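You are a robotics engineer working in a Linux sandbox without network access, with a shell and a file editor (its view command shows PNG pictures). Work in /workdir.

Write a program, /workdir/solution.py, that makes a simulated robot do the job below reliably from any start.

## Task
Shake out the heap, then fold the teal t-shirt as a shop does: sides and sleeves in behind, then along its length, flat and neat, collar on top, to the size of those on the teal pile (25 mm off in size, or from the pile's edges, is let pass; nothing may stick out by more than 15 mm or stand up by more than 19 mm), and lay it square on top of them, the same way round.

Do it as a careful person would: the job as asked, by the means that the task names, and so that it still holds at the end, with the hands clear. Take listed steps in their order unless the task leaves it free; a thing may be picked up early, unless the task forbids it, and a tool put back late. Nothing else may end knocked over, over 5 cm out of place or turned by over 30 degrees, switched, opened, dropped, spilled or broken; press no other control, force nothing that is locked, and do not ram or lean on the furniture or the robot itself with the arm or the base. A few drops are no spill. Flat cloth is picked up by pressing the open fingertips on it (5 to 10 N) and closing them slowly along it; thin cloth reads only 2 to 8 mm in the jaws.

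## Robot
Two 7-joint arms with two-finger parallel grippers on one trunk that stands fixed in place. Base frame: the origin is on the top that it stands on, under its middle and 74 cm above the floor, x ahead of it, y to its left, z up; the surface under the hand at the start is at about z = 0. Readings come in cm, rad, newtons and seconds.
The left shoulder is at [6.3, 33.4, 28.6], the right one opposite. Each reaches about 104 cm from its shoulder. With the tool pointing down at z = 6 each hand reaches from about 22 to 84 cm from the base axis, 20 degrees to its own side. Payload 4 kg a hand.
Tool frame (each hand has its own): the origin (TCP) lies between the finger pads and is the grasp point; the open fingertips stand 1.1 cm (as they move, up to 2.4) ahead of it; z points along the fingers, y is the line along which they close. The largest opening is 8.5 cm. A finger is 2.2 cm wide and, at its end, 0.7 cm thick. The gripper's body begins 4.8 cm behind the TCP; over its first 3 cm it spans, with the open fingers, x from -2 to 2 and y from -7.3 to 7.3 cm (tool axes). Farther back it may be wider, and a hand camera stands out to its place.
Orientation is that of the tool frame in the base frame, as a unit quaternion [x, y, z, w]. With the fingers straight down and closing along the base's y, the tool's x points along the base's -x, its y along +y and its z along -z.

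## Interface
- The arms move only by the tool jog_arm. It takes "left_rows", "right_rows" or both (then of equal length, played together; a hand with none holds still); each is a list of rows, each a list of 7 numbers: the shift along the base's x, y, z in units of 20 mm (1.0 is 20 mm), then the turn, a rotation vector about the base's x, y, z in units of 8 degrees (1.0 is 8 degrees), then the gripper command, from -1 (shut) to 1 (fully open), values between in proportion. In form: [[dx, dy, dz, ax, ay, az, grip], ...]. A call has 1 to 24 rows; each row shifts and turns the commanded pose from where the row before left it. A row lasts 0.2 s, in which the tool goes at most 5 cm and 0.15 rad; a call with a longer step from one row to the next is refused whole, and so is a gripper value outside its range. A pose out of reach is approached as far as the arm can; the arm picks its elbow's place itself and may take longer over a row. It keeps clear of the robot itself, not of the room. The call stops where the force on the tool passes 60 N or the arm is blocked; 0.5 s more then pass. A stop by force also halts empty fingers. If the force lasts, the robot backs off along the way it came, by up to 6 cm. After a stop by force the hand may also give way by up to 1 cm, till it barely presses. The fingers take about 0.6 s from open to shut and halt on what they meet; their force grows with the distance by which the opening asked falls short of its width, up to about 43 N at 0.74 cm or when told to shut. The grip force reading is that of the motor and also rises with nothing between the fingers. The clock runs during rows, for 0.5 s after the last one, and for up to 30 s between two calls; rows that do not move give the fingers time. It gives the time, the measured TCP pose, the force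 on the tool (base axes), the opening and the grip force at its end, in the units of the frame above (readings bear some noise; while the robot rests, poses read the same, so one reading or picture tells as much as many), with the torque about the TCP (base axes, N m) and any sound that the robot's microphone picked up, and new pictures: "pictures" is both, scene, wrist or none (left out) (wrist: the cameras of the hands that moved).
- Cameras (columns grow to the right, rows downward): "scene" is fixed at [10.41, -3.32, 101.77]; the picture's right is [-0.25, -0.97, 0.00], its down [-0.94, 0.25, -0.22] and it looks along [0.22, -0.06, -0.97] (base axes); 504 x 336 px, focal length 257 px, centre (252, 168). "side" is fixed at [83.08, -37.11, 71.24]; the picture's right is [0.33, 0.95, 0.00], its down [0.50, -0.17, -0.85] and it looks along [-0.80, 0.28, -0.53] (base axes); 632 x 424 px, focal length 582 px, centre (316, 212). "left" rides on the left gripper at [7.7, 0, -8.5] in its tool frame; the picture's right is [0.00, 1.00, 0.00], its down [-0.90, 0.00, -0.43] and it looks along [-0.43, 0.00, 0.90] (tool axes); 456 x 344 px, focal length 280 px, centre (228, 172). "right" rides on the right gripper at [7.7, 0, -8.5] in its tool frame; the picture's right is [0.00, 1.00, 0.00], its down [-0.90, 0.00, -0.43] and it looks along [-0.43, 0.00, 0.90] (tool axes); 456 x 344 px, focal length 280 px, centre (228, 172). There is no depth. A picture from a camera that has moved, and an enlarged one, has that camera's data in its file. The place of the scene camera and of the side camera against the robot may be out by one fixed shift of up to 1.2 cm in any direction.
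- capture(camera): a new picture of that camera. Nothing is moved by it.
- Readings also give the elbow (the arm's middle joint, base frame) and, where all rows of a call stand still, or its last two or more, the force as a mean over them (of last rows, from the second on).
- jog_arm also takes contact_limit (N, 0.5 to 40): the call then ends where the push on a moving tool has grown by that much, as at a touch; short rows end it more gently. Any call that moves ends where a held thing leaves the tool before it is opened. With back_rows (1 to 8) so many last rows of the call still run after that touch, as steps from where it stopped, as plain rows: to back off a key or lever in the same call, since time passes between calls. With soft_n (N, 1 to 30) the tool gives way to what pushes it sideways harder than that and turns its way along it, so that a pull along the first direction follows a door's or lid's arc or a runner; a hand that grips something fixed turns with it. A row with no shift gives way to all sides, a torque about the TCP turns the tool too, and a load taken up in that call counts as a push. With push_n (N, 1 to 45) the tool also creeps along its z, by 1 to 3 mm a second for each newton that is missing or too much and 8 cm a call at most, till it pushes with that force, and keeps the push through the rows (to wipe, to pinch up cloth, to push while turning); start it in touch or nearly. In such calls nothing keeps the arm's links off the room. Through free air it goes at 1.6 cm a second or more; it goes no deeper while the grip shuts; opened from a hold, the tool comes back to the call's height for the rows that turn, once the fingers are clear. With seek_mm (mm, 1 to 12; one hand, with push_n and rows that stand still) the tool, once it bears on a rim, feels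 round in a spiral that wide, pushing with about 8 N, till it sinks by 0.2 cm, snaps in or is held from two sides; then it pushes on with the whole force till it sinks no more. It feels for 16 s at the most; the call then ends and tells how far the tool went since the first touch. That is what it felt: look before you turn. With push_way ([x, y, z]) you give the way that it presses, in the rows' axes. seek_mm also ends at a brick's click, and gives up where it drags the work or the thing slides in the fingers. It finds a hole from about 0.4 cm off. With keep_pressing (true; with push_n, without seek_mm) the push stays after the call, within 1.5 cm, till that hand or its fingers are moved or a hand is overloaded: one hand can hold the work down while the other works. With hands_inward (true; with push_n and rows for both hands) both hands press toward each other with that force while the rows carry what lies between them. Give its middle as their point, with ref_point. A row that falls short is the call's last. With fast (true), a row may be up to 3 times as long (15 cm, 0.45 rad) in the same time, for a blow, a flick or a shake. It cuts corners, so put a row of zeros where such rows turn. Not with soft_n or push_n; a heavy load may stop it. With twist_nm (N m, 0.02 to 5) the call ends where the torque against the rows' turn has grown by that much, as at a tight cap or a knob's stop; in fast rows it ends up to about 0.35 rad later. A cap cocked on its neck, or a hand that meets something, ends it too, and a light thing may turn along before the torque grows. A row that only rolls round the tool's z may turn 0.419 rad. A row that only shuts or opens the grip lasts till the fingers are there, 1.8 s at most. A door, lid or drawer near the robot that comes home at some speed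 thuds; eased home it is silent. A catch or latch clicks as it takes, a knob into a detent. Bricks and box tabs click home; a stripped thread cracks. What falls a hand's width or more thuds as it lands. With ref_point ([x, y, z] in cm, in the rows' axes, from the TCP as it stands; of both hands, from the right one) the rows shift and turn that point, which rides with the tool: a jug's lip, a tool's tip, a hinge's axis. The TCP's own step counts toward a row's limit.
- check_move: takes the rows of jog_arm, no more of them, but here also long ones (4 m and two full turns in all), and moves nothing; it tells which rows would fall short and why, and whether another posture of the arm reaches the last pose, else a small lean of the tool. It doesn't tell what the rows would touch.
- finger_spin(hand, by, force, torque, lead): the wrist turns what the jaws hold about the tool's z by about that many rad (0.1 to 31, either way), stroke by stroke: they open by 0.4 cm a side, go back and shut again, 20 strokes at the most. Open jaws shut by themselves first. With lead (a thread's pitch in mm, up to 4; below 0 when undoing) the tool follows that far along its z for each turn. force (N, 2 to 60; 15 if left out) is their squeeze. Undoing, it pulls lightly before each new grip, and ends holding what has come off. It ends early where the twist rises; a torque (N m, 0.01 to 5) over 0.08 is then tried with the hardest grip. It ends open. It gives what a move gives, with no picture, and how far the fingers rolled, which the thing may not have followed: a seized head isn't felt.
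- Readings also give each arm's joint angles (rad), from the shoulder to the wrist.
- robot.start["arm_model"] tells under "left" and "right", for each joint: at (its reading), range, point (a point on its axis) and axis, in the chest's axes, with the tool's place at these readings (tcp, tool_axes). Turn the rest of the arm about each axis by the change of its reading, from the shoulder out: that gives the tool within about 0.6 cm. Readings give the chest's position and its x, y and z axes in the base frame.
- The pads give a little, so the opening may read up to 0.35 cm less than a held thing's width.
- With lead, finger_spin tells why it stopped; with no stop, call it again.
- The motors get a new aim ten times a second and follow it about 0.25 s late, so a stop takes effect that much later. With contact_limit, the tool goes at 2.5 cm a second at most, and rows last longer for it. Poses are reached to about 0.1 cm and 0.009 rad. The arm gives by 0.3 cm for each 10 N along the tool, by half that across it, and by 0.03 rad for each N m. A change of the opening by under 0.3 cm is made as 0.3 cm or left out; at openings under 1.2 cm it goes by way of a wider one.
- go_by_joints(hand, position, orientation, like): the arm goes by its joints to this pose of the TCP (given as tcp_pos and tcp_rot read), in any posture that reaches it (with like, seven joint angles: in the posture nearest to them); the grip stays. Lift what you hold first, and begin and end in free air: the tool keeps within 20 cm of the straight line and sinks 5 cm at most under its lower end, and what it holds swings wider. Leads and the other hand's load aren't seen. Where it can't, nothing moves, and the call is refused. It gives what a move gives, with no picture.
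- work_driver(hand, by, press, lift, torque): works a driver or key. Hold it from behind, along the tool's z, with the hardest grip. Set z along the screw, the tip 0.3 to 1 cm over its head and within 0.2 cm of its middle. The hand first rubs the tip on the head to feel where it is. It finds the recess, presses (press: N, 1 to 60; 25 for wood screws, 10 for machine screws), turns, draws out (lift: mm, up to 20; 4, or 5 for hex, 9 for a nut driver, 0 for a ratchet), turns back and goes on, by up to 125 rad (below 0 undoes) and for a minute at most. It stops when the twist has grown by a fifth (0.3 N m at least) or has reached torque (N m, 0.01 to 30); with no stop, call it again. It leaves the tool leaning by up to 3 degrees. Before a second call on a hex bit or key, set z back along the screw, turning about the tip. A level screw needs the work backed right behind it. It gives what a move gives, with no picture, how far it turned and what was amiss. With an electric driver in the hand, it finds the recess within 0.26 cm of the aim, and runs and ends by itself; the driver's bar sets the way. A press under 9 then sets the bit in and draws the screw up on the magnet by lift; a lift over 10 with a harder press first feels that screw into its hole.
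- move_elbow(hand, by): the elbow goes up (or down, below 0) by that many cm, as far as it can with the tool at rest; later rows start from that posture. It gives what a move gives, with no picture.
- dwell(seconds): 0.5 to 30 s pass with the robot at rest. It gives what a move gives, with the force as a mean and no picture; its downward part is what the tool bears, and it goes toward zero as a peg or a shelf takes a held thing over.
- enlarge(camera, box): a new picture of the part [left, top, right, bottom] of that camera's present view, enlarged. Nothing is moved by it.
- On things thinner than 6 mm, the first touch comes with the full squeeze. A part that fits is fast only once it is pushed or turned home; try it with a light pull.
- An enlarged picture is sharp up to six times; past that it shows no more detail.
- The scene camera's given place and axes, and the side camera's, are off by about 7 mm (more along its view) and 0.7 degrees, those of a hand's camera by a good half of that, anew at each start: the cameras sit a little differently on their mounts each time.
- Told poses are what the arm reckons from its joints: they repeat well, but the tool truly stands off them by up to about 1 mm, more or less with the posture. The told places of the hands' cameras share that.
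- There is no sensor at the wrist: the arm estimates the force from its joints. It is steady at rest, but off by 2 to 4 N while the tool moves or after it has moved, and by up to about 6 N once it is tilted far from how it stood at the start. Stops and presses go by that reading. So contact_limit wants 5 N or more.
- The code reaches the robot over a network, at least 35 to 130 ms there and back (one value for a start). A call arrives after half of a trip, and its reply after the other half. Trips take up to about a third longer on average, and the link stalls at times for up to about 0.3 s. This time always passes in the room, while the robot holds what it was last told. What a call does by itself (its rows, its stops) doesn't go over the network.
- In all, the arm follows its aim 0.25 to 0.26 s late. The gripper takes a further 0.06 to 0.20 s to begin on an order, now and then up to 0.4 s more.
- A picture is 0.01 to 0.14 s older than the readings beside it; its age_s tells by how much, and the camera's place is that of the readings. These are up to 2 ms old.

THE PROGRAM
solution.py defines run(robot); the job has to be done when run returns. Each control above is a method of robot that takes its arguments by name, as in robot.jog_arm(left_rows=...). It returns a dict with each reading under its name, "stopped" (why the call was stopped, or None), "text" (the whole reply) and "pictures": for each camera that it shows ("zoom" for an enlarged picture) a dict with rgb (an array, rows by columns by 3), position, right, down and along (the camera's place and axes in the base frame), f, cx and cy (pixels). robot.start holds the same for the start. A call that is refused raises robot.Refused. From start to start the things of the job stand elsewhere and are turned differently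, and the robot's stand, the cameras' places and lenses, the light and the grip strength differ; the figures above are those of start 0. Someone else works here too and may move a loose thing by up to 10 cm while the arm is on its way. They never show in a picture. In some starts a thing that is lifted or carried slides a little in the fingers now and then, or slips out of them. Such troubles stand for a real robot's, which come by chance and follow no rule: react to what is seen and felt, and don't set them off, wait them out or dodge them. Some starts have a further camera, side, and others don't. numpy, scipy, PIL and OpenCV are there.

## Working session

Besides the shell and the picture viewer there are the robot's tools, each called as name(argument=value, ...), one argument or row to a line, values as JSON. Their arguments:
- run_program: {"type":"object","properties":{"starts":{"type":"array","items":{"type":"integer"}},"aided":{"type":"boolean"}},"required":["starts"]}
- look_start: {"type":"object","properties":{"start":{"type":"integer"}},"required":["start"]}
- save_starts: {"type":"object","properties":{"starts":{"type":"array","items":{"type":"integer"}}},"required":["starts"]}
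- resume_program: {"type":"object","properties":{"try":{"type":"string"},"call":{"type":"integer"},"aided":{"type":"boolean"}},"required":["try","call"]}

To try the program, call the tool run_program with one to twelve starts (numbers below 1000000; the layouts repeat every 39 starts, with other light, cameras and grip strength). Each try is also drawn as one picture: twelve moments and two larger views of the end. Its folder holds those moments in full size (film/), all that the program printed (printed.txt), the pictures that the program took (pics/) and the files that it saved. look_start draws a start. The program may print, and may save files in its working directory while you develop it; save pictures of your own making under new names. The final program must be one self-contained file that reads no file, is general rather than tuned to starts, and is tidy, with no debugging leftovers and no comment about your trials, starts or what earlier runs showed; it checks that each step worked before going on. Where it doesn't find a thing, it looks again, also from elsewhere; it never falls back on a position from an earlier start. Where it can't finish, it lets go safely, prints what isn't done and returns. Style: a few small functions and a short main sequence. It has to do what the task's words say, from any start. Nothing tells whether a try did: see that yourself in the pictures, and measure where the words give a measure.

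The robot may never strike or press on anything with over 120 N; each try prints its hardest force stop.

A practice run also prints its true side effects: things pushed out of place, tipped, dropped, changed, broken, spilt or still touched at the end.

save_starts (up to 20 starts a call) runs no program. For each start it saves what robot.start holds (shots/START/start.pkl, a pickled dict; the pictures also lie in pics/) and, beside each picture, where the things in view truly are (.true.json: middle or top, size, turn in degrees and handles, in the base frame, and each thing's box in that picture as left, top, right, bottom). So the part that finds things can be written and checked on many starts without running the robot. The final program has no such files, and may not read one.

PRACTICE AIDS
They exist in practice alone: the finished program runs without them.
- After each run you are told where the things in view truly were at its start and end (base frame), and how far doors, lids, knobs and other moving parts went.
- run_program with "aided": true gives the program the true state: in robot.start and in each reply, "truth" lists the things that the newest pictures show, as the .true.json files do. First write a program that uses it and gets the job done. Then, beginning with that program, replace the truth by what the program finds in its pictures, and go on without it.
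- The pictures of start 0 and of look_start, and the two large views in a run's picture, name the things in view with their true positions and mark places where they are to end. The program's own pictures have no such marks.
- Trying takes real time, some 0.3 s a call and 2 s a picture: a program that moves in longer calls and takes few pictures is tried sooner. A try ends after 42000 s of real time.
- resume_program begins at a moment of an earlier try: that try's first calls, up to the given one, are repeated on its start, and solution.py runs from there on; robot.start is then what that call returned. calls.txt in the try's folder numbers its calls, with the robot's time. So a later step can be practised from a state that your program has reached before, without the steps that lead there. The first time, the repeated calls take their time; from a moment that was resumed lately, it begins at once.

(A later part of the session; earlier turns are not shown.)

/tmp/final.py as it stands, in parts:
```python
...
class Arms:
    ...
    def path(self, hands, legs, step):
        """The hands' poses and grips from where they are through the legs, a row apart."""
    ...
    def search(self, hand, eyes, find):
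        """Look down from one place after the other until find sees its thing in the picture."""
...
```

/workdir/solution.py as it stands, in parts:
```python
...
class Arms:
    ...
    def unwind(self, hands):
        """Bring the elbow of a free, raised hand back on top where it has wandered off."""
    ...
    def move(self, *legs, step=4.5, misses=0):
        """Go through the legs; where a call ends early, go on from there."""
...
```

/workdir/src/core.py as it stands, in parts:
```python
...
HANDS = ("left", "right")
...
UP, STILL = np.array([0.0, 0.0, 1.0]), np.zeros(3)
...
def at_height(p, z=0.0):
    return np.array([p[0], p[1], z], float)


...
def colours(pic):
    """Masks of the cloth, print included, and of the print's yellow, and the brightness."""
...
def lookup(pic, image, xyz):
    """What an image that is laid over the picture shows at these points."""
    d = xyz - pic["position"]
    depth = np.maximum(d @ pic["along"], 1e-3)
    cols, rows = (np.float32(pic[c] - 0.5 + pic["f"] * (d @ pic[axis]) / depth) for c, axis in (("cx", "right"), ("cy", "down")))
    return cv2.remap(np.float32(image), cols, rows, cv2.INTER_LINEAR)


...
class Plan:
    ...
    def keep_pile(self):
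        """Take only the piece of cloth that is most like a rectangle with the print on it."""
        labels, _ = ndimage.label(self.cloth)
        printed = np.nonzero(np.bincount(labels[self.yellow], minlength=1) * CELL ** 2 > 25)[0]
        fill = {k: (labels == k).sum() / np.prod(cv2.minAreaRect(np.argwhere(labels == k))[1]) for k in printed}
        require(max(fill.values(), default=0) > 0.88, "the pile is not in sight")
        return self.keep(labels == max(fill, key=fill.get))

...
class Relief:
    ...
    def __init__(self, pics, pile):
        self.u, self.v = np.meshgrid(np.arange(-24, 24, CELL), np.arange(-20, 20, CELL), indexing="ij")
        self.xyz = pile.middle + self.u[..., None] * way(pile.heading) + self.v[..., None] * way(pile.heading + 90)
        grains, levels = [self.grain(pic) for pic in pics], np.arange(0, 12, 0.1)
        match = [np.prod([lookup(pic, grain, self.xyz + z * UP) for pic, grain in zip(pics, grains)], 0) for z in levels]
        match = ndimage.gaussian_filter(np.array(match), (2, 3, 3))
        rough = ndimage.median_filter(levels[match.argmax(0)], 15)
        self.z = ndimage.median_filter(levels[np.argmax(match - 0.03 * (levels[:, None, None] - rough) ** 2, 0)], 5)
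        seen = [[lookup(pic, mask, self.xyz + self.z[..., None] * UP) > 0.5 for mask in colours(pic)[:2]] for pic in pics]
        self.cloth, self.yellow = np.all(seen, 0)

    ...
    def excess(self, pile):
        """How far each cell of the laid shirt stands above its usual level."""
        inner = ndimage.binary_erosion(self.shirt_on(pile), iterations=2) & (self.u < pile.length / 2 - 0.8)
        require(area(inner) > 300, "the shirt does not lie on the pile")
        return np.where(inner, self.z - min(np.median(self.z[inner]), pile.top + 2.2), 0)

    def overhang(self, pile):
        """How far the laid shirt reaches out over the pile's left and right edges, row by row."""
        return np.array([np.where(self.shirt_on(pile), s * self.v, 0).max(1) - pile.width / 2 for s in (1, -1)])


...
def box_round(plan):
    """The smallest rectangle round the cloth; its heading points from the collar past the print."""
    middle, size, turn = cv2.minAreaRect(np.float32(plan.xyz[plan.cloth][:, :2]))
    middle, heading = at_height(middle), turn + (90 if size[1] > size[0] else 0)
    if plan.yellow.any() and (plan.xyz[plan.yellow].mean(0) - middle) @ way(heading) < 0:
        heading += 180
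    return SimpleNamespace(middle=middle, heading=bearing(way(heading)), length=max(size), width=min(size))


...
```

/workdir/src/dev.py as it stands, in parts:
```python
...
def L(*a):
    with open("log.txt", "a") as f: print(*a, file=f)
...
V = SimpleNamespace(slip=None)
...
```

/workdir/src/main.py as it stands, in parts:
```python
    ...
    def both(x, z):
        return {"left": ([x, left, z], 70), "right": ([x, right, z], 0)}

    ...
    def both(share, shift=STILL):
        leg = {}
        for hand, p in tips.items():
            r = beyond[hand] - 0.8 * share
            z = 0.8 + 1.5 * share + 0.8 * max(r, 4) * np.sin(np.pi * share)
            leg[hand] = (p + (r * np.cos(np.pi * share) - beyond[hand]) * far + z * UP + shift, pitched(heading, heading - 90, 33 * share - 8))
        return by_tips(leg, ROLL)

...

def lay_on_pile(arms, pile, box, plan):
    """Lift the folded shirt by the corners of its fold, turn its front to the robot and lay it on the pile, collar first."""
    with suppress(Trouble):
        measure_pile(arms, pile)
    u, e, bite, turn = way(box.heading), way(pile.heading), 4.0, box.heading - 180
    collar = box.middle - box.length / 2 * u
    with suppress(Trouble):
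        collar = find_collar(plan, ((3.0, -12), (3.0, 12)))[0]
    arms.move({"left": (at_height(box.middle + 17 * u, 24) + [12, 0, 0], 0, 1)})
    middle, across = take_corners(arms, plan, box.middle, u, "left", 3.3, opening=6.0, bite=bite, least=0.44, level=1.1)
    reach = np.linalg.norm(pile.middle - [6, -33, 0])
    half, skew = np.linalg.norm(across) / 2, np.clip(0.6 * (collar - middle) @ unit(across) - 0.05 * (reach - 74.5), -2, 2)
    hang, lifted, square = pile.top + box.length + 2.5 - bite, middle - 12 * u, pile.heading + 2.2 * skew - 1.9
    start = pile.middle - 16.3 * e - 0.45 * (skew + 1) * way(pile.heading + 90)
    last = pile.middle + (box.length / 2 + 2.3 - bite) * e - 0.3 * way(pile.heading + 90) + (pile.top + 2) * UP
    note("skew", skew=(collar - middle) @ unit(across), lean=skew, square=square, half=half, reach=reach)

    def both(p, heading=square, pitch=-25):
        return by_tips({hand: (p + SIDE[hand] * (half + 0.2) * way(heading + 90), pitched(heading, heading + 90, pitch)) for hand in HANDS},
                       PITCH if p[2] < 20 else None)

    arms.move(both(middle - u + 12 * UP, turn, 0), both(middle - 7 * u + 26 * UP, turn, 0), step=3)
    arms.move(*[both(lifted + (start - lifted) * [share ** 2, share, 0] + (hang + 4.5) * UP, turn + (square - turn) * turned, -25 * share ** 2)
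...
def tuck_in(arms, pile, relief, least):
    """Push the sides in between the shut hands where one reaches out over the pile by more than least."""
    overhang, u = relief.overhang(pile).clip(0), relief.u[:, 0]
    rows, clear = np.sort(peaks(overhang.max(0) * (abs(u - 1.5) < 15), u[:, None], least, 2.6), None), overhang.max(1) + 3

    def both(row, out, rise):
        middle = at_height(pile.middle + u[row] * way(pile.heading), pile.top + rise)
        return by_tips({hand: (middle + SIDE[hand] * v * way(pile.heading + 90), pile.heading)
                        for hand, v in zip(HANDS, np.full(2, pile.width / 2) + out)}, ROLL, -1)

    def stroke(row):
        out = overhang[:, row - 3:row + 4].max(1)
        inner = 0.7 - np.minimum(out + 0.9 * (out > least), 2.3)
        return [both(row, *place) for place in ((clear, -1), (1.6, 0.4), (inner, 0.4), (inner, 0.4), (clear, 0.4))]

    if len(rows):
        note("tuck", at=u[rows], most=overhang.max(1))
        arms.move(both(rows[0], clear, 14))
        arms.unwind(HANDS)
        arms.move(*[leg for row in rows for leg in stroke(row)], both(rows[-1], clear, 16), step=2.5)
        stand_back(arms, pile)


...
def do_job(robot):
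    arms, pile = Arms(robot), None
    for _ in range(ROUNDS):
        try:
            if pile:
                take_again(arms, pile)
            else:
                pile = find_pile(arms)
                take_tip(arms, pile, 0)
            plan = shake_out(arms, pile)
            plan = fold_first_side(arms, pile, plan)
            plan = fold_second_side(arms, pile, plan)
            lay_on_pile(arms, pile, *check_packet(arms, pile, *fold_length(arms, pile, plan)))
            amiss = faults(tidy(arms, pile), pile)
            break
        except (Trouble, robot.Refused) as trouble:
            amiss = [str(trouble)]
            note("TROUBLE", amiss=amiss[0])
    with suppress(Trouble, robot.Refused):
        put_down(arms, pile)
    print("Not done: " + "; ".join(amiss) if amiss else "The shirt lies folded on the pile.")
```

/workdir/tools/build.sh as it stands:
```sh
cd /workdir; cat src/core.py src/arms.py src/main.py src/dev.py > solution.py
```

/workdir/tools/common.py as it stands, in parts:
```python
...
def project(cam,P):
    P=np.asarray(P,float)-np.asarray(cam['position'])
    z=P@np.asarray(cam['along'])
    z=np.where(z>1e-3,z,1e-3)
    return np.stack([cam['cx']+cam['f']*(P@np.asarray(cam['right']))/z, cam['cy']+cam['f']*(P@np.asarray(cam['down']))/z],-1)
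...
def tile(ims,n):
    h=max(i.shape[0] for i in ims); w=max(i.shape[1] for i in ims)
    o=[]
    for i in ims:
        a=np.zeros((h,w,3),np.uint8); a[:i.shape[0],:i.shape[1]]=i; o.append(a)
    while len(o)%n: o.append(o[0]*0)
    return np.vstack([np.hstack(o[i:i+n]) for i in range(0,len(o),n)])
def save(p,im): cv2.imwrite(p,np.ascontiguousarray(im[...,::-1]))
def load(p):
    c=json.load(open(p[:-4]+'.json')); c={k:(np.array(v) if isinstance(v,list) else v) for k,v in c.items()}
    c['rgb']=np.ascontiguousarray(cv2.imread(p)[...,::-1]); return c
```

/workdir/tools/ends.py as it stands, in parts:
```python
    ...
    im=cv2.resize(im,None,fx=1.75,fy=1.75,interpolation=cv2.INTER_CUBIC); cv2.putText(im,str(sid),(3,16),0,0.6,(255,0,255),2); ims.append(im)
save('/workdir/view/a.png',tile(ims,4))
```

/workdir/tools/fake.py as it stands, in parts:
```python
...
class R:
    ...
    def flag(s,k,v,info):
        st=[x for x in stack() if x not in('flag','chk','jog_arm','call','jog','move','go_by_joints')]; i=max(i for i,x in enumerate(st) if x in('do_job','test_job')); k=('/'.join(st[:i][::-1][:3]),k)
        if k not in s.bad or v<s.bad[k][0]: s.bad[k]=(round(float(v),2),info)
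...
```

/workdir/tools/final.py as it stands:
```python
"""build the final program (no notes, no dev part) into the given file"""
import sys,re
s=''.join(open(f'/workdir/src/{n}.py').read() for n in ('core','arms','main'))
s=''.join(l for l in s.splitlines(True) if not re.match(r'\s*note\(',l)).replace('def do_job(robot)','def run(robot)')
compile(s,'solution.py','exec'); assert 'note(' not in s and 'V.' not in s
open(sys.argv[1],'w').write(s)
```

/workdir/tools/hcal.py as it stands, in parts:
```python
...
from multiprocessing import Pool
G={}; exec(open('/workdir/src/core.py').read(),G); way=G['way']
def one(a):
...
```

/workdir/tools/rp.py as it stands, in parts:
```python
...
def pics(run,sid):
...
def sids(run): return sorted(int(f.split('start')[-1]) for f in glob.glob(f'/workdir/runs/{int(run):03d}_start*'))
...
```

```bash
cd /workdir; cat > tools/widfit.py <<'E'
import sys,re,numpy as np,pickle; sys.path.insert(0,'/workdir/tools')
from rp import pics,sids
way=lambda h:np.array([np.cos(np.radians(h)),np.sin(np.radians(h))])
R=[]
for run in sys.argv[1:]:
  for sid in sids(run):
    d=f'/workdir/runs/{int(run):03d}_start{sid}'; log=open(d+'/log.txt').read()
    PP=pics(run,sid); L=[p for p in PP if re.search('^(end|pat|tidy)',p[0]) and p[2]]
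    P=eval(re.search(r'## true (.*)',log).group(1))
    if not L or not P: continue
    c,yaw=max(P,key=lambda p:p[0][2]); h=(yaw+180)%180-90
    f=lambda p:np.array([(np.array(p[:2])-c[:2])@way(h),(np.array(p[:2])-c[:2])@way(h+90)])
    pm=re.findall(r'## pile pile=\{middle=(\[.*?\]) heading=(\S+) length=(\S+) width=(\S+) top=(\S+)',log)
    tp=re.search(r"'taper': ([\d.]+)",log); tp=float(tp.group(1)) if tp else 2.7
    st=re.findall(r'## strip box=\{.*heading=(\S+) length=(\S+) width=(\S+)\} sides=(.*)',log)[-1]; S=np.array(eval(st[3])); w=S[:,1]-S[:,0]
    hf=re.findall(r'## half near=(\[.*?\]) edges=(.*)',log)[-1]; near=eval(hf[0]); ed=np.array(eval(hf[1]))
    pk=re.findall(r'## packet box=\{.*heading=(\S+) length=(\S+) width=(\S+)\}',log)[-1]
    co=np.array(eval(re.findall(r'## corners edges=(.*)',log)[-1]))
    def box(t):
        B=np.array([f(p) for p in t['box']]); s=B[np.argsort(B[:,0])]; return s[:2],s[2:]
    n0,f0=box(L[0][2]); n1,f1=box(L[-1][2])
    k=[p for p in PP if p[0].startswith('check_packet') and p[2]][-1][2]; K=np.array(k['box'])[:,:2]; K=K[np.argsort(K[:,1])]
    s_=[p for p in PP if p[0].startswith('fold_second_side') and p[2]][-1][2]; T=np.array(s_['box'])[:,:2]; T=T[np.argsort(T[:,1])]
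    M={k_:float(v) for k_,v in (x.split('=') for x in re.findall(r'## measures (.*)',log)[0].split())}
    D=lambda a:np.linalg.norm(a[0]-a[1])
    R.append(dict(run=int(run),sid=sid,tp=tp,pw=float(pm[0][3]),pl=float(pm[0][2]),pw2=float(pm[-1][3]),ptop=float(pm[0][4]),peu=f(eval(pm[-1][0]))[0],first=ed[1,1]-near[1],n9=-near[0],s8=w[0],s20=w[1],s48=w[3],s62=w[4],tsh=D(T[:2]),them=D(T[2:]),
        kl=float(pk[1]),kw=float(pk[2]),cw=D(co)+6.6,tkf=D(K[2:]),tkl=np.linalg.norm(K[2:].mean(0)-k['neck'][:2])+2.2,nw=D(n1),fw=D(f1),nu=f(L[-1][2]['neck'])[0],fu=f1[:,0].mean(),LR=M['left_side']+M['right_side']))
    R[-1]['sm']=(w[1]+w[3])/2; R[-1]['len']=R[-1]['fu']-R[-1]['nu']+2.2; R[-1]['mid']=(R[-1]['fu']+R[-1]['nu']-2.2)/2
print(' '.join(f'{k:>5s}' for k in R[0]))
for r in R: print(' '.join(f'{v:5.1f}' if isinstance(v,float) else f'{v:5d}' for v in r.values()))
for fn in (np.mean,np.std): print(' '.join(f'{fn([r[k] for r in R]):5.2f}'[:5] for k in R[0]))
def fit(y,xs):
    X=np.array([[r[x] for x in xs] for r in R]); X=np.c_[X-X.mean(0),np.ones(len(X))]; Y=np.array([r[y] for r in R])
    b=np.linalg.lstsq(X,Y,rcond=None)[0]; res=Y-X@b; s=np.sqrt(res@res/(len(Y)-len(b))); se=s*np.sqrt(np.diag(np.linalg.inv(X.T@X)))
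    print(f'{y:6s} sd {Y.std():.2f} -> {s:.2f} :',' '.join(f'{x}={v:.2f}±{e:.2f}' for x,v,e in zip(xs+['1'],b,se)))
for a in (('sm',['pw','tp']),('sm',['pw','tp','first']),('them',['pw','tp','first']),('tkf',['sm']),('tkf',['pw','tp','first']),('tkf',['sm','pw','first']),('fw',['pw','tp','first']),('fw',['sm']),('nw',['sm']),('LR',['sm']),('LR',['fw']),('LR',['sm','first']),('tkl',['pl']),('kl',['pl']),('len',['pl']),('len',['kl']),('nu',['kl','peu']),('fu',['kl','peu']),('mid',['kl','peu']),('mid',['kl','peu','pl']),('mid',['kl','peu','cw']),('pw',['ptop']),('pw',['pl'])): fit(*a)
E
python tools/widfit.py 24 25 26
```

```text
  run   sid    tp    pw    pl   pw2  ptop   peu first    n9    s8   s20   s48   s62   tsh  them    kl    kw    cw   tkf   tkl    nw    fw    nu    fu    LR    sm   len   mid
   24   234   2.0  27.9  34.8  27.9   3.9   0.4  35.5  12.5  25.3  24.8  25.1  24.4  25.1  24.3  35.4  27.1  26.8  26.4  35.2  25.3  26.3 -15.3  18.4   3.0  24.9  35.9   0.4
   24   236   2.0  28.2  35.2  28.1   3.9   0.0  36.2  13.6  24.9  25.5  24.9  24.9  24.5  25.7  35.4  27.1  26.8  26.2  35.1  27.3  25.8 -15.0  19.5   0.7  25.2  36.7   1.2
   24   240   2.0  28.5  35.4  28.5   3.6  -0.3  36.1  12.3  24.3  25.0  24.0  23.7  21.2  23.6  35.7  26.4  26.1  24.7  35.3  25.3  25.7 -16.3  18.0   0.0  24.5  36.5  -0.2
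   24   241   2.0  28.4  35.4  28.4   3.9   0.2  36.1  12.6  24.3  24.6  24.6  25.2  23.1  25.5  35.4  26.9  26.1  25.6  35.0  25.3  25.4 -14.9  18.7   1.0  24.6  35.9   0.8
   24   245   3.4  28.2  35.0  28.2   3.8   0.2  35.7  12.8  25.2  25.2  24.9  24.0  24.2  24.2  35.1  27.1  26.9  25.9  34.7  27.5  25.9 -16.4  18.6   0.3  25.0  37.2   0.0
   24   249   3.4  28.2  35.7  28.2   3.9   0.3  33.9  12.7  24.6  24.9  24.1  24.6  20.9  24.4  36.6  26.9  26.8  25.5  35.5  25.2  25.2 -15.7  19.4   1.5  24.5  37.3   0.8
   24   250   2.0  28.2  35.3  27.9   3.9   0.1  35.2  13.1  26.1  25.9  26.5  25.5  26.6  26.5  36.2  28.7  28.6  28.1  35.7  27.7  27.8 -17.1  18.4   1.8  26.2  37.7  -0.4
   24   253   3.4  28.3  35.1  28.3   3.9   0.3  36.0  12.8  24.4  24.6  24.7  24.4  22.5  25.5  36.1  26.5  26.5  26.1  35.9  28.4  25.4 -17.0  18.9   3.5  24.6  38.1  -0.2
   24   254   3.4  27.9  35.4  28.2   3.9   0.9  34.2  13.6  25.2  25.2  24.9  24.3  24.7  23.7  36.0  26.9  26.7  26.8  35.6  28.5  25.5 -15.7  19.2   0.6  25.0  37.1   0.7
   24   255   3.4  27.7  34.9  27.7   3.8   0.6  36.7  13.0  25.2  24.9  24.5  24.0  23.3  24.2  34.3  26.1  25.0  25.1  34.4  27.4  26.3 -15.6  18.0   2.9  24.7  35.9   0.1
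   24   259   2.0  27.3  34.2  27.6   3.9   0.2  34.7  11.5  23.4  23.7  23.4  22.8  20.2  22.6  33.2  24.6  24.5  24.5  34.0  26.8  24.5 -15.3  17.4  -1.2  23.6  34.9  -0.1
   24   264   3.4  28.4  35.3  28.4   3.6   0.4  36.2  12.9  25.5  25.2  24.6  24.6  24.6  24.6  35.6  26.5  26.4  25.9  35.6  29.8  25.9 -15.8  18.8   2.2  24.9  36.8   0.4
   25   273   2.7  28.2  35.4  28.2   3.9   0.4  35.8  10.8  25.9  26.2  24.7  24.1  24.5  23.4  35.9  29.5  27.7  27.4  35.4  28.3  27.9 -16.6  18.0   3.3  25.4  36.8  -0.4
   25   274   2.7  28.5  35.8  28.6   3.7  -0.0  36.8  13.2  25.8  26.1  25.5  25.5  24.7  25.0  36.9  28.6  28.1  27.1  35.9  27.7  27.0 -16.6  19.1   2.4  25.8  37.9   0.2
   25   275   2.7  28.1  34.9  27.9   3.7   0.6  33.9  12.2  23.8  24.7  24.6  24.4  21.1  25.3  34.5  25.9  25.3  24.3  34.4  26.8  24.4 -14.4  19.4   0.9  24.6  36.0   1.4
   25   277   2.7  28.2  35.1  28.2   3.8  -0.4  36.6  12.0  24.9  24.4  25.3  25.2  24.1  25.0  35.0  26.9  26.2  25.6  34.9  26.2  25.7 -16.8  17.6   0.0  24.9  36.5  -0.7
   25   279   2.7  28.2  35.7  28.2   3.9   0.1  36.2  12.7  25.6  25.8  24.6  24.3  24.4  24.3  36.4  27.0  27.0  26.0  36.1  28.0  26.6 -16.3  18.5   1.5  25.2  37.0  -0.0
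   25   294   2.7  28.5  35.5  28.5   3.9   0.4  35.7  12.1  26.1  26.2  25.4  25.1  24.2  25.3  36.4  28.2  27.6  25.9  35.7  29.0  26.6 -17.2  18.4   2.7  25.8  37.8  -0.5
   25   297   2.7  28.3  35.3  28.2   3.9   0.2  34.2  12.8  25.0  25.3  25.3  24.3  24.6  24.8  36.2  26.6  26.6  26.5  35.8  26.8  26.4 -17.6  18.1   0.9  25.3  37.9  -0.9
   25   299   2.7  28.5  35.4  28.5   3.9   0.6  36.5  12.8  24.3  24.6  23.7  23.7  23.6  24.0  35.7  26.4  26.2  25.5  34.4  28.0  25.8 -16.0  18.5   1.2  24.1  36.8   0.2
   25   301   2.7  28.5  35.7  28.8   3.8   1.0  36.1  13.9  26.7  26.4  26.1  25.5  24.0  25.6  37.7  29.1  29.1  28.2  36.3  28.2  28.0 -16.1  19.7   3.9  26.2  38.0   0.7
   25   302   2.7  28.5  35.5  28.5   3.6   0.0  36.1  13.2  25.8  25.8  25.2  25.5  24.7  25.5  35.6  27.8  27.3  26.3  35.2  27.6  26.9 -17.3  18.0   1.8  25.5  37.4  -0.8
   25   305   2.7  27.9  34.8  27.9   3.7   0.2  35.1  13.0  24.6  25.5  24.9  24.0  22.6  23.1  34.2  26.3  25.7  24.7  34.6  25.8  25.8 -15.8  18.1   0.0  25.2  36.2   0.1
   25   307   2.7  27.9  35.0  27.9   3.7   0.8  36.5  11.9  24.9  24.3  24.3  23.7  24.0  23.9  34.3  27.2  25.1  25.6  34.6  28.9  24.5 -15.7  18.2   2.7  24.3  36.1   0.1
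   26   315   2.7  28.1  34.9  28.0   3.9  -0.3  36.9  12.9  25.5  26.1  24.6  25.0  22.9  25.0  34.3  26.6  26.0  26.0  34.8  25.9  25.7 -17.6  16.7  -0.4  25.4  36.5  -1.6
   26   317   2.7  28.1  35.1  28.0   3.8   0.1  36.0  12.9  24.9  25.6  25.0  24.7  24.0  25.4  34.8  26.8  26.3  26.0  35.3  27.1  25.8 -14.4  19.6   0.8  25.3  36.2   1.5
   26   322   2.7  28.2  35.3  28.2   3.8   0.0  35.3  12.5  25.1  26.0  25.4  25.4  23.9  26.1  35.1  27.4  27.1  26.5  35.0  25.7  26.0 -16.9  17.6   2.4  25.7  36.7  -0.8
   26   324   2.7  28.3  35.3  28.3   3.9   0.3  36.5  14.1  25.2  25.2  24.6  24.5  22.1  23.7  35.1  26.0  25.8  24.7  35.1  26.6  25.5 -15.6  18.7   0.5  24.9  36.5   0.4
   26   326   2.7  27.6  34.5  27.6   3.9   0.2  34.9  12.7  24.7  24.7  24.3  24.1  23.6  24.9  33.6  25.8  25.4  24.7  33.8  26.9  25.2 -14.5  18.8   0.0  24.5  35.5   1.0
   26   329   2.7  28.8  35.8  28.6   3.7   0.4  36.2  13.0  26.1  26.1  25.6  25.2  24.5  25.8  36.6  28.6  27.8  25.9  35.9  25.6  26.7 -16.3  19.2   4.7  25.9  37.8   0.4
   26   330   2.7  27.9  35.1  27.9   3.7   0.1  36.5  13.1  24.3  25.0  24.7  24.6  21.7  23.7  34.4  26.1  26.1  25.9  34.4  25.7  25.8 -14.8  18.7  -0.6  24.9  35.7   0.9
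   26   335   2.7  28.6  35.5  28.2   3.7  -0.2  35.8  13.4  25.3  25.5  24.9  25.2  24.3  25.3  36.8  27.6  27.7  26.0  36.0  26.8  26.7 -16.9  18.2  -0.3  25.2  37.3  -0.4
   26   339   2.7  28.0  35.3  28.0   3.9   0.3  35.8  12.6  24.8  25.0  23.3  23.3  23.5  22.4  35.7  26.5  25.5  25.6  35.3  24.8  25.5 -15.0  19.3   0.5  24.1  36.5   1.1
   26   343   2.7  28.2  35.4  28.5   3.9   0.1  36.3  12.8  25.3  25.4  24.8  23.9  25.1  23.0  35.7  27.2  27.2  25.9  34.9  27.4  26.1 -16.9  17.4   3.0  25.1  36.5  -0.8
   26   348   2.7  27.6  34.7  27.7   3.9   0.5  35.0  11.7  24.6  24.7  24.3  24.4  24.4  24.8  35.3  27.1  25.5  25.6  35.5  28.1  25.4 -15.7  18.7   2.3  24.5  36.6   0.4
   26   350   2.7  27.9  34.9  28.1   3.9   0.4  36.1  12.7  24.6  24.6  24.3  24.3  23.4  23.9  34.4  25.7  25.2  25.5  34.4  27.5  25.5 -15.8  18.1   1.3  24.5  36.1   0.1
25.00 290.0  2.70 28.17 35.21 28.17  3.81  0.26 35.76 12.73 25.06 25.24 24.77 24.51 23.64 24.56 35.44 26.99 26.52 25.89 35.16 27.05 25.98 -16.0 18.50  1.43 25.00 36.73  0.14
 0.82 35.72  0.40  0.31  0.35  0.29  0.09  0.31  0.80  0.64  0.69  0.63  0.65  0.66  1.34  0.99  0.96  1.00  1.04  0.88  0.61  1.22  0.84  0.89  0.69  1.38  0.59  0.78  0.69
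sm     sd 0.59 -> 0.50 : pw=1.07±0.27 tp=-0.05±0.21 1=25.00±0.08
sm     sd 0.59 -> 0.51 : pw=1.10±0.29 tp=-0.06±0.21 first=-0.04±0.11 1=25.00±0.09
them   sd 0.99 -> 0.92 : pw=1.60±0.52 tp=-0.27±0.38 first=-0.20±0.20 1=24.56±0.15
tkf    sd 0.88 -> 0.62 : sm=1.11±0.18 1=25.89±0.10
tkf    sd 0.88 -> 0.87 : pw=1.09±0.49 tp=-0.04±0.36 first=-0.02±0.19 1=25.89±0.14
tkf    sd 0.88 -> 0.63 : sm=1.16±0.22 pw=-0.19±0.43 first=0.03±0.14 1=25.89±0.11
fw     sd 0.84 -> 0.76 : pw=1.33±0.43 tp=-0.20±0.31 first=0.09±0.17 1=25.98±0.13
fw     sd 0.84 -> 0.51 : sm=1.16±0.15 1=25.98±0.09
nw     sd 1.22 -> 1.24 : sm=0.34±0.35 1=27.05±0.21
LR     sd 1.38 -> 1.28 : sm=1.03±0.37 1=1.43±0.21
LR     sd 1.38 -> 1.26 : fw=0.77±0.25 1=1.43±0.21
LR     sd 1.38 -> 1.29 : sm=0.99±0.37 first=0.19±0.27 1=1.43±0.22
tkl    sd 0.61 -> 0.42 : pl=1.29±0.20 1=35.16±0.07
kl     sd 0.96 -> 0.48 : pl=2.38±0.22 1=35.44±0.08
len    sd 0.78 -> 0.53 : pl=1.63±0.25 1=36.73±0.09
len    sd 0.78 -> 0.41 : kl=0.69±0.07 1=36.73±0.07
nu     sd 0.89 -> 0.76 : kl=-0.44±0.13 peu=1.08±0.41 1=-16.03±0.13
fu     sd 0.69 -> 0.59 : kl=0.25±0.10 peu=0.94±0.32 1=18.50±0.10
mid    sd 0.69 -> 0.65 : kl=-0.09±0.11 peu=1.01±0.35 1=0.14±0.11
mid    sd 0.69 -> 0.65 : kl=-0.21±0.24 peu=1.05±0.36 pl=0.35±0.65 1=0.14±0.11
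mid    sd 0.69 -> 0.64 : kl=0.10±0.21 peu=0.91±0.36 cw=-0.21±0.19 1=0.14±0.11
pw     sd 0.31 -> 0.31 : ptop=-1.01±0.59 1=28.17±0.05
pw     sd 0.31 -> 0.17 : pl=0.75±0.08 1=28.17±0.03
```

```bash
cd /workdir; grep -n "beyond = {" old/src*/main.py | cut -c1-200; cat > /tmp/po.py <<'E'
import sys,re; sys.path.insert(0,'/workdir/tools')
from rp import *
way=lambda h:np.array([np.cos(np.radians(h)),np.sin(np.radians(h)),0])
ims=[]
for sid in (330,324,339):
    log=open(f'/workdir/runs/026_start{sid}/log.txt').read()
    P=eval(re.search(r'## true (.*)',log).group(1)); c,yaw=max(P,key=lambda p:p[0][2]); h=(yaw+180)%180-90
    PP=pics(26,sid)
    for f,z in (([p for p in PP if p[0].startswith('lay_on_pile')][1][1],3.2),([p for p in PP if p[0].startswith('tidy')][-2][1],4.8)):
        cam=load(f); res=0.085; U,V=np.meshgrid(np.arange(23,-23,-res),np.arange(18,-18,-res),indexing='ij')
        X=np.r_[c[:2],z]+U[...,None]*way(h)+V[...,None]*way(h+90); uv=project(cam,X).astype(np.float32)-0.5
        im=cv2.remap(cam['rgb'],uv[...,0],uv[...,1],cv2.INTER_CUBIC)
        for du,dv,col in ((18.6,14.3,(255,0,0)),):
            for s in (1,-1):
                im[int((23-s*du)/res),::3]=col; im[::3,int((18-s*dv)/res)]=col
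        cv2.putText(im,f'{sid} z={z}',(3,16),0,0.6,(255,0,255),2); ims.append(im)
save('/workdir/view/a.png',tile(ims[0::2]+ims[1::2],3))
E
python /tmp/po.py
```

```text
old/src15/main.py:184:    beyond = {hand: (p - near[0]) @ far - V.width for hand, p in grips.items()}
old/src16/main.py:179:    beyond = {hand: (p - near[0]) @ far - V.width for hand, p in grips.items()}
old/src17/main.py:179:    beyond = {hand: (p - near[0]) @ far - V.width for hand, p in grips.items()}
old/src18/main.py:179:    beyond = {hand: (p - near[0]) @ far - V.width + 2 * V.taper * ((p - origin) @ u - 6) / 59 for hand, p in grips.items()}
old/src19/main.py:208:    beyond = {hand: (p - near[0]) @ far - pile.width - V.wider + V.narrow * ((p - origin) @ u - 6) / 59 for hand, p in tips.items()}
old/src20/main.py:226:    beyond = {hand: (p - near[0]) @ far - pile.width - V.wider + V.narrow * ((p - origin) @ u - 6) / 59 for hand, p in tips.items()}
old/src21/main.py:224:    beyond = {hand: (p - near[0]) @ far - pile.width - 0.2 + 3.5 * ((p - origin) @ u - 6) / 59 for hand, p in tips.items()}
old/src22/main.py:224:    beyond = {hand: (p - near[0]) @ far - pile.width + 1.6 + 2.0 * ((p - origin) @ u - 6) / 59 for hand, p in tips.items()}
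old/src23/main.py:224:    beyond = {hand: (p - near[0]) @ far - pile.width + 1.6 + 2.0 * ((p - origin) @ u - 6) / 59 for hand, p in tips.items()}
old/src24/main.py:225:    beyond = {hand: (p - near[0]) @ far - pile.width + 1.6 + V.taper * ((p - origin) @ u - 6) / 59 for hand, p in tips.items()}
old/src25/main.py:225:    beyond = {hand: (p - near[0]) @ far - pile.width + 1.6 + V.taper * ((p - origin) @ u - 6) / 59 for hand, p in tips.items()}
old/src26/main.py:225:    beyond = {hand: (p - near[0]) @ far - pile.width + 1.6 + 2.7 * ((p - origin) @ u - 6) / 59 for hand, p in tips.items()}
```

View /workdir/view/a.png

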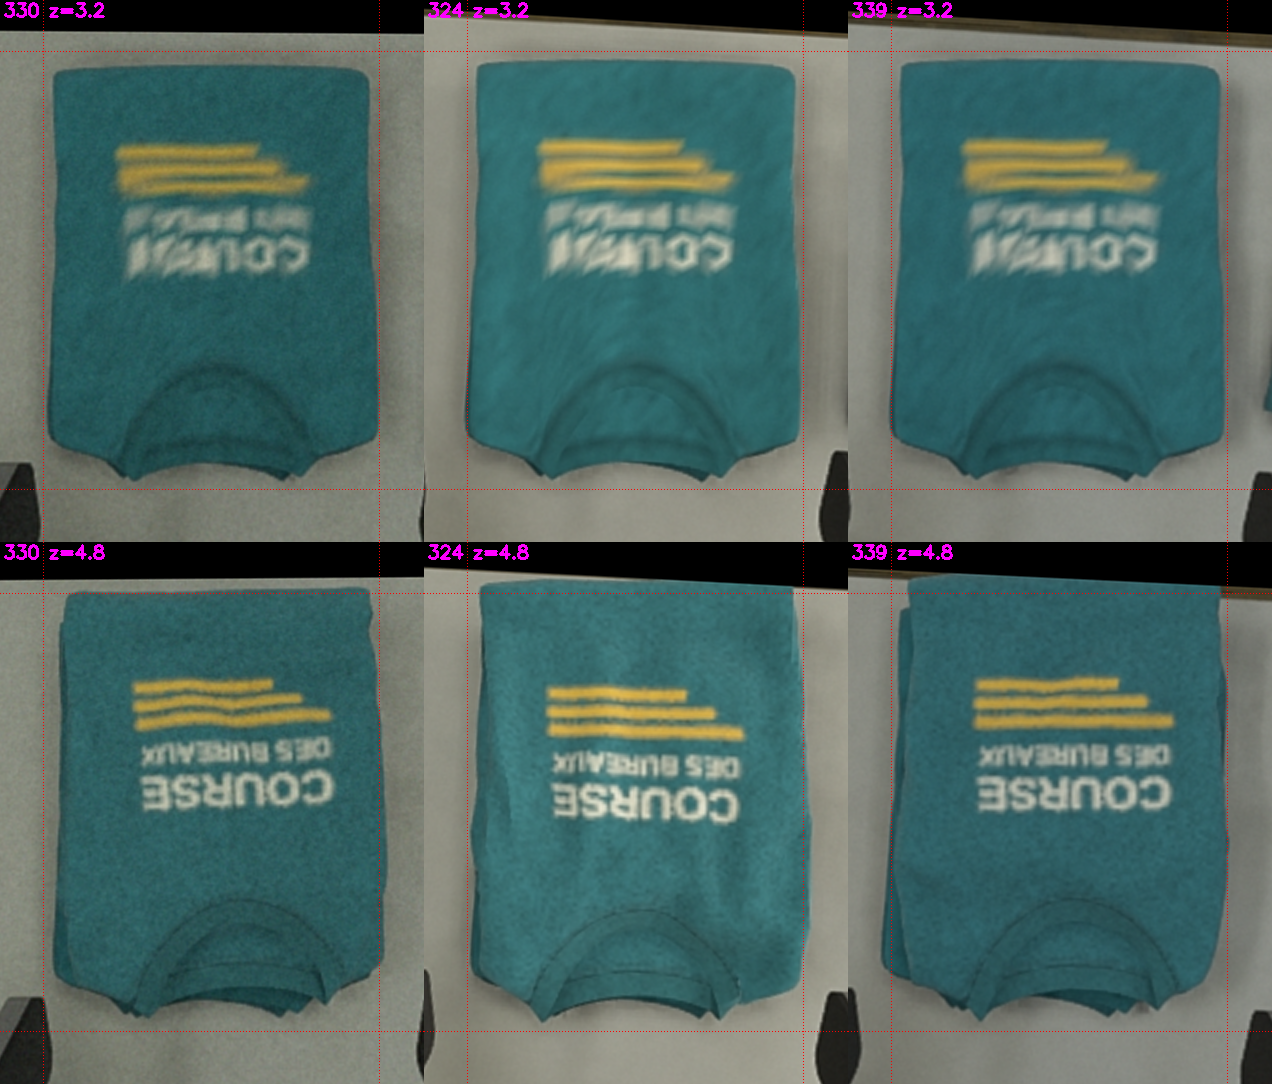

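View /workdir/start0/pics/000_scene.png

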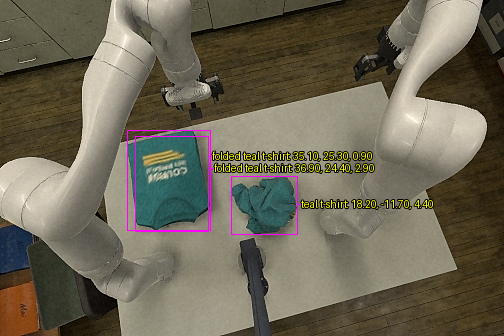

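```bash
cd /workdir; cat > /tmp/sv.py <<'E'
import sys,pickle,numpy as np,cv2
from multiprocessing import Pool
src=open('/workdir/src/core.py').read()
old="""        match = [np.prod([lookup(pic, grain, self.xyz + z * UP) for pic, grain in zip(pics, grains)], 0) for z in levels]
"""
def var(it,z0,z1):
    return old+f"""        inner = ndimage.binary_erosion(colours(pics[0])[0], iterations={it})
        match = [m * np.maximum(lookup(pics[0], inner, self.xyz + z * UP), np.interp(z - pile.top, [{z0}, {z1}], [1, 0])) for z, m in zip(levels, match)]
"""
VAR={'old':old,'a':var(5,1.5,3.0),'b':var(7,1.5,3.0),'c':var(5,2.5,6.0),'d':var(6,2.0,2.01)}
GS={}
for k,v in VAR.items():
    G={}; exec(src.replace(old,v),G); GS[k]=G
R=sum([pickle.load(open(f'/workdir/old/surveys{r}.pkl','rb')) for r in ('024','025','26')],[])
def one(i):
    r=R[i]; o=[]
    for k,G in GS.items():
        rel=G['Relief'](r[7],r[8]); ex=rel.excess(r[8]); c=np.unravel_index(ex.argmax(),ex.shape); oh=rel.overhang(r[8])[:,abs(rel.u[:,0]-1.5)<12.5].max(1)
        o.append((rel.z[c]-r[2],ex[c],*oh,r[2]))
    return o
O=np.array(Pool(2).map(one,range(len(R)))); np.save('/tmp/O.npy',O)
for j,k in enumerate(GS):
    d=O[:,j,0]; print(k,'median %.2f sd %.2f  >0.6: %d  >1.2: %d  <-0.8: %d <-1.2: %d'%(np.median(d),d.std(),(d>.6).sum(),(d>1.2).sum(),(d<-.8).sum(),(d<-1.2).sum()),'overhang change',(O[:,j,2:4]-O[:,0,2:4]).mean().round(2),(O[:,j,2:4]-O[:,0,2:4]).std().round(2),
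      'false alarms',((O[:,j,1]>1.6)&(O[:,j,4]<=7.5)).sum(),'/',(O[:,j,4]<=7.5).sum(),'misses',((O[:,j,1]<=1.6)&(O[:,j,4]>7.9)).sum(),'/',(O[:,j,4]>7.9).sum())
E
time python /tmp/sv.py
```

```text
old median -0.10 sd 0.69  >0.6: 10  >1.2: 9  <-0.8: 2 <-1.2: 0 overhang change 0.0 0.0 false alarms 11 / 132 misses 3 / 59
a median -0.20 sd 0.32  >0.6: 0  >1.2: 0  <-0.8: 9 <-1.2: 1 overhang change 0.28 0.3 false alarms 3 / 132 misses 5 / 59
b median -0.20 sd 0.33  >0.6: 0  >1.2: 0  <-0.8: 13 <-1.2: 1 overhang change 0.29 0.3 false alarms 3 / 132 misses 7 / 59
c median -0.20 sd 0.31  >0.6: 1  >1.2: 0  <-0.8: 6 <-1.2: 0 overhang change 0.06 0.16 false alarms 3 / 132 misses 5 / 59
d median -0.20 sd 0.32  >0.6: 0  >1.2: 0  <-0.8: 10 <-1.2: 1 overhang change 0.24 0.28 false alarms 3 / 132 misses 4 / 59
real	4m23.226s
user	8m15.029s
sys	0m20.892s
```

```bash
cd /workdir; cat > /tmp/hd.py <<'E'
import sys,re; sys.path.insert(0,'/workdir/tools')
from rp import *
G={}; exec(open('/workdir/src/core.py').read(),G); way=G['way']; O=[]
for run in (24,25,26):
  for sid in sids(run):
    log=open(f'/workdir/runs/{run:03d}_start{sid}/log.txt').read()
    P=eval(re.search(r'## true (.*)',log).group(1)); c,yaw=max(P,key=lambda p:p[0][2]); h=(yaw+180)%180-90
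    f=[p for p in pics(run,sid) if p[0].startswith('lay_on_pile')][0][1]
    if not f: continue
    plan=G['Plan'](load(f),3.15).keep_pile(); b=G['box_round'](plan); X=plan.xyz[plan.cloth]; d=X-b.middle
    u,v=d@way(b.heading),d@way(b.heading+90)
    w,V=np.linalg.eigh(np.cov(u,v)); e=V[:,1]*np.sign(V[0,1]); pca=b.heading+np.degrees(np.arctan2(e[1],e[0]))
    m=abs(u)<b.length/2-5.5; s,o=np.polyfit(u[m],v[m],1); mid=b.heading+np.degrees(s)
    O.append((b.heading-h,pca-h,mid-h,(b.middle-c)@way(h+90),(b.middle+o*way(b.heading+90)-c)@way(h+90),(b.middle-c)@way(h),(X.mean(0)-c)@way(h),b.width,v[m].std()*12**.5,b.length))
O=np.array(O); print(len(O)); print(O.mean(0).round(2)); print(O.std(0).round(2))
E
python /tmp/hd.py; python tools/layfit.py 22 23 24 25 26 >/dev/null; cat > /tmp/fit.py <<'E'
import pickle,numpy as np
R=pickle.load(open('/workdir/old/lay.pkl','rb'))
for r in R:
    r['side']=(r['L']-r['R'])/2+r['pev']-6*np.radians(r['he']); r['rc']=r['reach']-74.5; r['mix']=(r['side']+r['nearv']+r['nv'])/3
    r['st']=-((1.15 if r['run']==22 else 0.45)*r['lean']+(0.45 if r['run']>=26 else 0.1))+r['pev']-16.5*np.radians(r['he'])
def fit(y,xs,runs):
    D=[r for r in R if r['run'] in runs]; X=np.array([[r[x] for x in xs]+[1] for r in D]); Y=np.array([r[y] for r in D])
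    b=np.linalg.lstsq(X,Y,rcond=None)[0]; res=Y-X@b; s=np.sqrt(res@res/(len(Y)-len(b))); se=s*np.sqrt(np.diag(np.linalg.inv(X.T@X)))
    print(f'{y:6s} n={len(Y)} mean {Y.mean():5.2f} sd {Y.std():.2f} -> {s:.2f} :',' '.join(f'{x}={v:.2f}±{e:.2f}' for x,v,e in zip(xs+['1'],b,se)))
for y in ('side','nearv','nv','mix','fang','farv'):
    fit(y,['skew','rc'],(26,)); fit(y,['skew','rc','sq','st'],(22,23,24,25,26)); print()
E
python /tmp/fit.py
```

```text
36
[-0.2  -0.28 -0.2   0.19  0.11  0.27  0.63 28.16 27.3  35.14]
[0.78 0.4  0.4  0.33 0.29 0.3  0.3  0.28 0.27 0.36]
side   n=12 mean -0.65 sd 0.47 -> 0.47 : skew=-0.18±0.32 rc=-0.04±0.02 1=-0.80±0.18
side   n=57 mean  0.02 sd 1.16 -> 0.67 : skew=0.22±0.24 rc=0.01±0.03 sq=-0.02±0.11 st=0.83±0.15 1=-0.21±0.31

nearv  n=12 mean  0.05 sd 1.09 -> 0.96 : skew=-1.44±0.65 rc=-0.08±0.04 1=-0.54±0.36
nearv  n=57 mean  0.59 sd 1.39 -> 1.10 : skew=-0.11±0.40 rc=-0.00±0.05 sq=-0.10±0.18 st=0.56±0.25 1=0.10±0.50

nv     n=12 mean  0.20 sd 1.35 -> 1.35 : skew=-1.52±0.91 rc=-0.05±0.06 1=-0.33±0.51
nv     n=57 mean  0.38 sd 1.58 -> 1.33 : skew=-0.25±0.48 rc=0.03±0.05 sq=0.03±0.22 st=0.63±0.30 1=0.25±0.61

mix    n=12 mean -0.13 sd 0.85 -> 0.79 : skew=-1.05±0.53 rc=-0.05±0.04 1=-0.56±0.30
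mix    n=57 mean  0.33 sd 1.21 -> 0.81 : skew=-0.05±0.29 rc=0.02±0.03 sq=-0.03±0.14 st=0.67±0.18 1=0.05±0.37

fang   n=12 mean -0.41 sd 1.68 -> 1.38 : skew=2.79±0.93 rc=0.04±0.06 1=0.40±0.52
fang   n=57 mean -0.56 sd 2.80 -> 1.93 : skew=-0.21±0.70 rc=0.12±0.08 sq=0.98±0.32 st=-0.14±0.44 1=2.50±0.89

farv   n=12 mean -0.36 sd 0.50 -> 0.49 : skew=-0.01±0.33 rc=-0.04±0.02 1=-0.48±0.19
farv   n=57 mean -0.20 sd 0.69 -> 0.57 : skew=-0.39±0.21 rc=0.06±0.02 sq=0.44±0.10 st=0.57±0.13 1=0.94±0.26
```

```bash
cd /workdir; python - <<'E'
def edit(p,pairs):
    s=open(p).read()
    for a,b in pairs:
        assert s.count(a)==1,(a,s.count(a)); s=s.replace(a,b)
    open(p,'w').write(s)
edit('src/core.py',[("""        match = [np.prod([lookup(pic, grain, self.xyz + z * UP) for pic, grain in zip(pics, grains)], 0) for z in levels]
        match = ndimage.gaussian_filter(np.array(match), (2, 3, 3))
""",'''        inner = ndimage.binary_erosion(colours(pics[0])[0], iterations=5)

        def likeness(z):
            """The cloth's outline looks alike at every level, so it counts less at high ones."""
            weight = np.maximum(lookup(pics[0], inner, self.xyz + z * UP), np.interp(z - pile.top, [2.5, 6], [1, 0]))
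            return weight * np.prod([lookup(pic, grain, self.xyz + z * UP) for pic, grain in zip(pics, grains)], 0)

        match = ndimage.gaussian_filter(np.array([likeness(z) for z in levels]), (2, 3, 3))
'''),
('''    """The smallest rectangle round the cloth; its heading points from the collar past the print."""
    middle, size, turn = cv2.minAreaRect(np.float32(plan.xyz[plan.cloth][:, :2]))
    middle, heading = at_height(middle), turn + (90 if size[1] > size[0] else 0)
''','''    """The smallest rectangle round the cloth; its heading follows the cloth's midline from the collar past the print."""
    middle, size, turn = cv2.minAreaRect(np.float32(plan.xyz[plan.cloth][:, :2]))
    middle, heading = at_height(middle), turn + (90 if size[1] > size[0] else 0)
    u, v = np.dot([way(heading), way(heading + 90)], (plan.xyz[plan.cloth] - middle).T)
    body = abs(u) < max(size) / 3
    heading += np.degrees(np.arctan(np.polyfit(u[body], v[body], 1)[0]))
''')])
edit('src/main.py',[("- pile.width + 1.6 + 2.7","- pile.width + 1.5 + 2.7"),
("pile.middle - 16.3 * e - 0.45 * (skew + 1) *","pile.middle - 16.6 * e - (0.45 * skew + 0.3) *"),
("(box.length / 2 + 2.3 - bite) * e - 0.3 * way","(box.length / 2 + 1.9 - bite) * e - 0.2 * way"),
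("""        arms.move(both(rows[0], clear, 14))
        arms.unwind(HANDS)
        arms.move(*[leg for row in rows for leg in stroke(row)], both(rows[-1], clear, 16), step=2.5)
        stand_back""","""        with suppress(Trouble):
            arms.move(both(rows[0], clear, 14))
            arms.unwind(HANDS)
            arms.move(*[leg for row in rows for leg in stroke(row)], both(rows[-1], clear, 16), step=2.5)
        stand_back"""),
("except (Trouble, robot.Refused) as trouble","except (Trouble, ValueError, robot.Refused) as trouble"),
])
E
sh tools/build.sh; python /tmp/hd.py; python tools/fake.py 0 6 21 30; cat > /tmp/pk.py <<'E'
import sys,re; sys.path.insert(0,'/workdir/tools')
from rp import *
from types import SimpleNamespace as NS
G={}; exec(open('/workdir/solution.py').read(),G); way=G['way']; O=[]
for run in (24,25,26):
  for sid in sids(run):
    log=open(f'/workdir/runs/{run:03d}_start{sid}/log.txt').read()
    m=re.findall(r'## pile pile=\{middle=(\[.*?\]) heading=(\S+) length=(\S+) width=(\S+) top=(\S+)',log)[0]
    pile=NS(middle=np.array(eval(m[0])),heading=float(m[1]),length=float(m[2]),width=float(m[3]),top=float(m[4]))
    f=[p for p in pics(run,sid) if p[0].startswith('check_packet')][-1][1]
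    b=G['box_round'](G['see_shirt'](load(f),pile,1.3)); old=float(re.findall(r'## packet box=\{.*heading=(\S+)',log)[-1])
    co=np.array(eval(re.findall(r'## corners edges=(.*)',log)[-1])); d=co[1]-co[0]
    O.append((b.heading%180-old,G['bearing'](d)%180-90-old,G['bearing'](d)%180-90-b.heading%180))
O=np.array(O); print(O[:,0].round(1)); print(O.mean(0),O.std(0))
E
python /tmp/pk.py
```

```text
36
[-0.19 -0.28 -0.21  0.19  0.11  0.27  0.63 28.16 27.3  35.14]
[0.38 0.4  0.43 0.33 0.29 0.3  0.3  0.28 0.27 0.36]
Not done: the length is off by 2.9 cm; the width is off by 2.7 cm
start 0 time 453 lay_on_pile
    ('lay_on_pile', 'q2 left') (-0.36, [21.0, 34.0, 47.0])
Not done: the length is off by 3.0 cm; the width is off by 2.6 cm
start 6 time 460 lay_on_pile
    ('fold_second_side/lay_edge', 'table right') (0.67, [23.0, -38.0, 4.0])
Not done: the length is off by 3.1 cm; the width is off by 2.6 cm
start 21 time 451 lay_on_pile
    ('fold_second_side/lay_edge', 'pole left') (2.97, [25.0, -7.0, 6.0])
Not done: the length is off by 3.0 cm
start 30 time 455 lay_on_pile
[-0.2  0.   0.4 -0.7  0.7 -1.5 -1.2 -1.1 -0.5  0.8  1.2 -0.5 -0.2 -0.
 -1.1  0.5 -0.4  0.   0.7  1.6 -0.2  0.3 -0.8  0.6 -1.5 -0.8 -0.1  1.1
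  0.1  0.6 -0.2 -1.3  0.6  0.2  0.1  0.5]
[-0.06177998  1.6310778   1.69285777] [0.76319402 1.24339318 1.41560113]
```

```bash
cd /workdir; python tools/final.py solution.py; cp -r src old/src27; python - <<'E'
import ast,builtins
t=ast.parse(open('/workdir/solution.py').read())
used={n.id for n in ast.walk(t) if isinstance(n,ast.Name) and isinstance(n.ctx,ast.Load)}|{n.attr for n in ast.walk(t) if isinstance(n,ast.Attribute) and isinstance(n.ctx,ast.Load)}
for n in ast.walk(t):
    if isinstance(n,(ast.FunctionDef,ast.ClassDef)):
        if n.name not in used: print('unused def',n.name)
    if isinstance(n,ast.FunctionDef):
        L={m.id for m in ast.walk(n) if isinstance(m,ast.Name) and isinstance(m.ctx,ast.Load)}
        S={m.id for m in ast.walk(n) if isinstance(m,ast.Name) and isinstance(m.ctx,ast.Store)}|{a.arg for a in n.args.args}
        if S-L-{'_'}: print(n.name,'unused',S-L-{'_'})
for n in t.body:
    if isinstance(n,ast.Assign):
        for m in ast.walk(n):
            if isinstance(m,ast.Name) and isinstance(m.ctx,ast.Store) and m.id not in used: print('unused const',m.id)
print(max(len(l) for l in open('/workdir/solution.py')), sum(len(l)>131 for l in open('/workdir/solution.py')))
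E
sed -i "s/if x in('do_job','test_job'))/if x in('do_job','test_job','run'))/" tools/fake.py; python tools/fake.py 0 2 13; tail -30 solution.py
```

```text
unused def __init__
sample unused {'self'}
unused def __init__
unused def __init__
150 18
Not done: the length is off by 2.9 cm; the width is off by 2.7 cm
start 0 time 453 lay_on_pile
    ('lay_on_pile', 'q2 left') (-0.36, [21.0, 34.0, 47.0])
Not done: the length is off by 3.0 cm; the width is off by 2.5 cm
start 2 time 460 lay_on_pile
    ('fold_second_side/lay_edge', 'table right') (0.67, [21.0, -38.0, 4.0])
Not done: the length is off by 3.1 cm
start 13 time 451 lay_on_pile
    collar = pile.middle + (1.8 - pile.length / 2) * way(pile.heading) - 7 * way(pile.heading + 90)
    p = min(relief.xyz[raised], key=lambda p: np.linalg.norm(p - collar))
    p += unit(collar - p) * min(3.5, np.linalg.norm(collar - p))
    arms.park("left")
    arms.go("right", [44, 0, 32], 50)
    arms.take({"right": (p, pile.heading + 70)}, inward=2 * way(pile.heading), level=pile.top + 1.5)


# ---------------------------------------------------------------- the job

def run(robot):
    arms, pile = Arms(robot), None
    for _ in range(ROUNDS):
        try:
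            if pile:
                take_again(arms, pile)
            else:
                pile = find_pile(arms)
                take_tip(arms, pile, 0)
            plan = shake_out(arms, pile)
            plan = fold_first_side(arms, pile, plan)
            plan = fold_second_side(arms, pile, plan)
            lay_on_pile(arms, pile, *check_packet(arms, pile, *fold_length(arms, pile, plan)))
            amiss = faults(tidy(arms, pile), pile)
            break
        except (Trouble, ValueError, robot.Refused) as trouble:
            amiss = [str(trouble)]
    with suppress(Trouble, robot.Refused):
        put_down(arms, pile)
    print("Not done: " + "; ".join(amiss) if amiss else "The shirt lies folded on the pile.")
```

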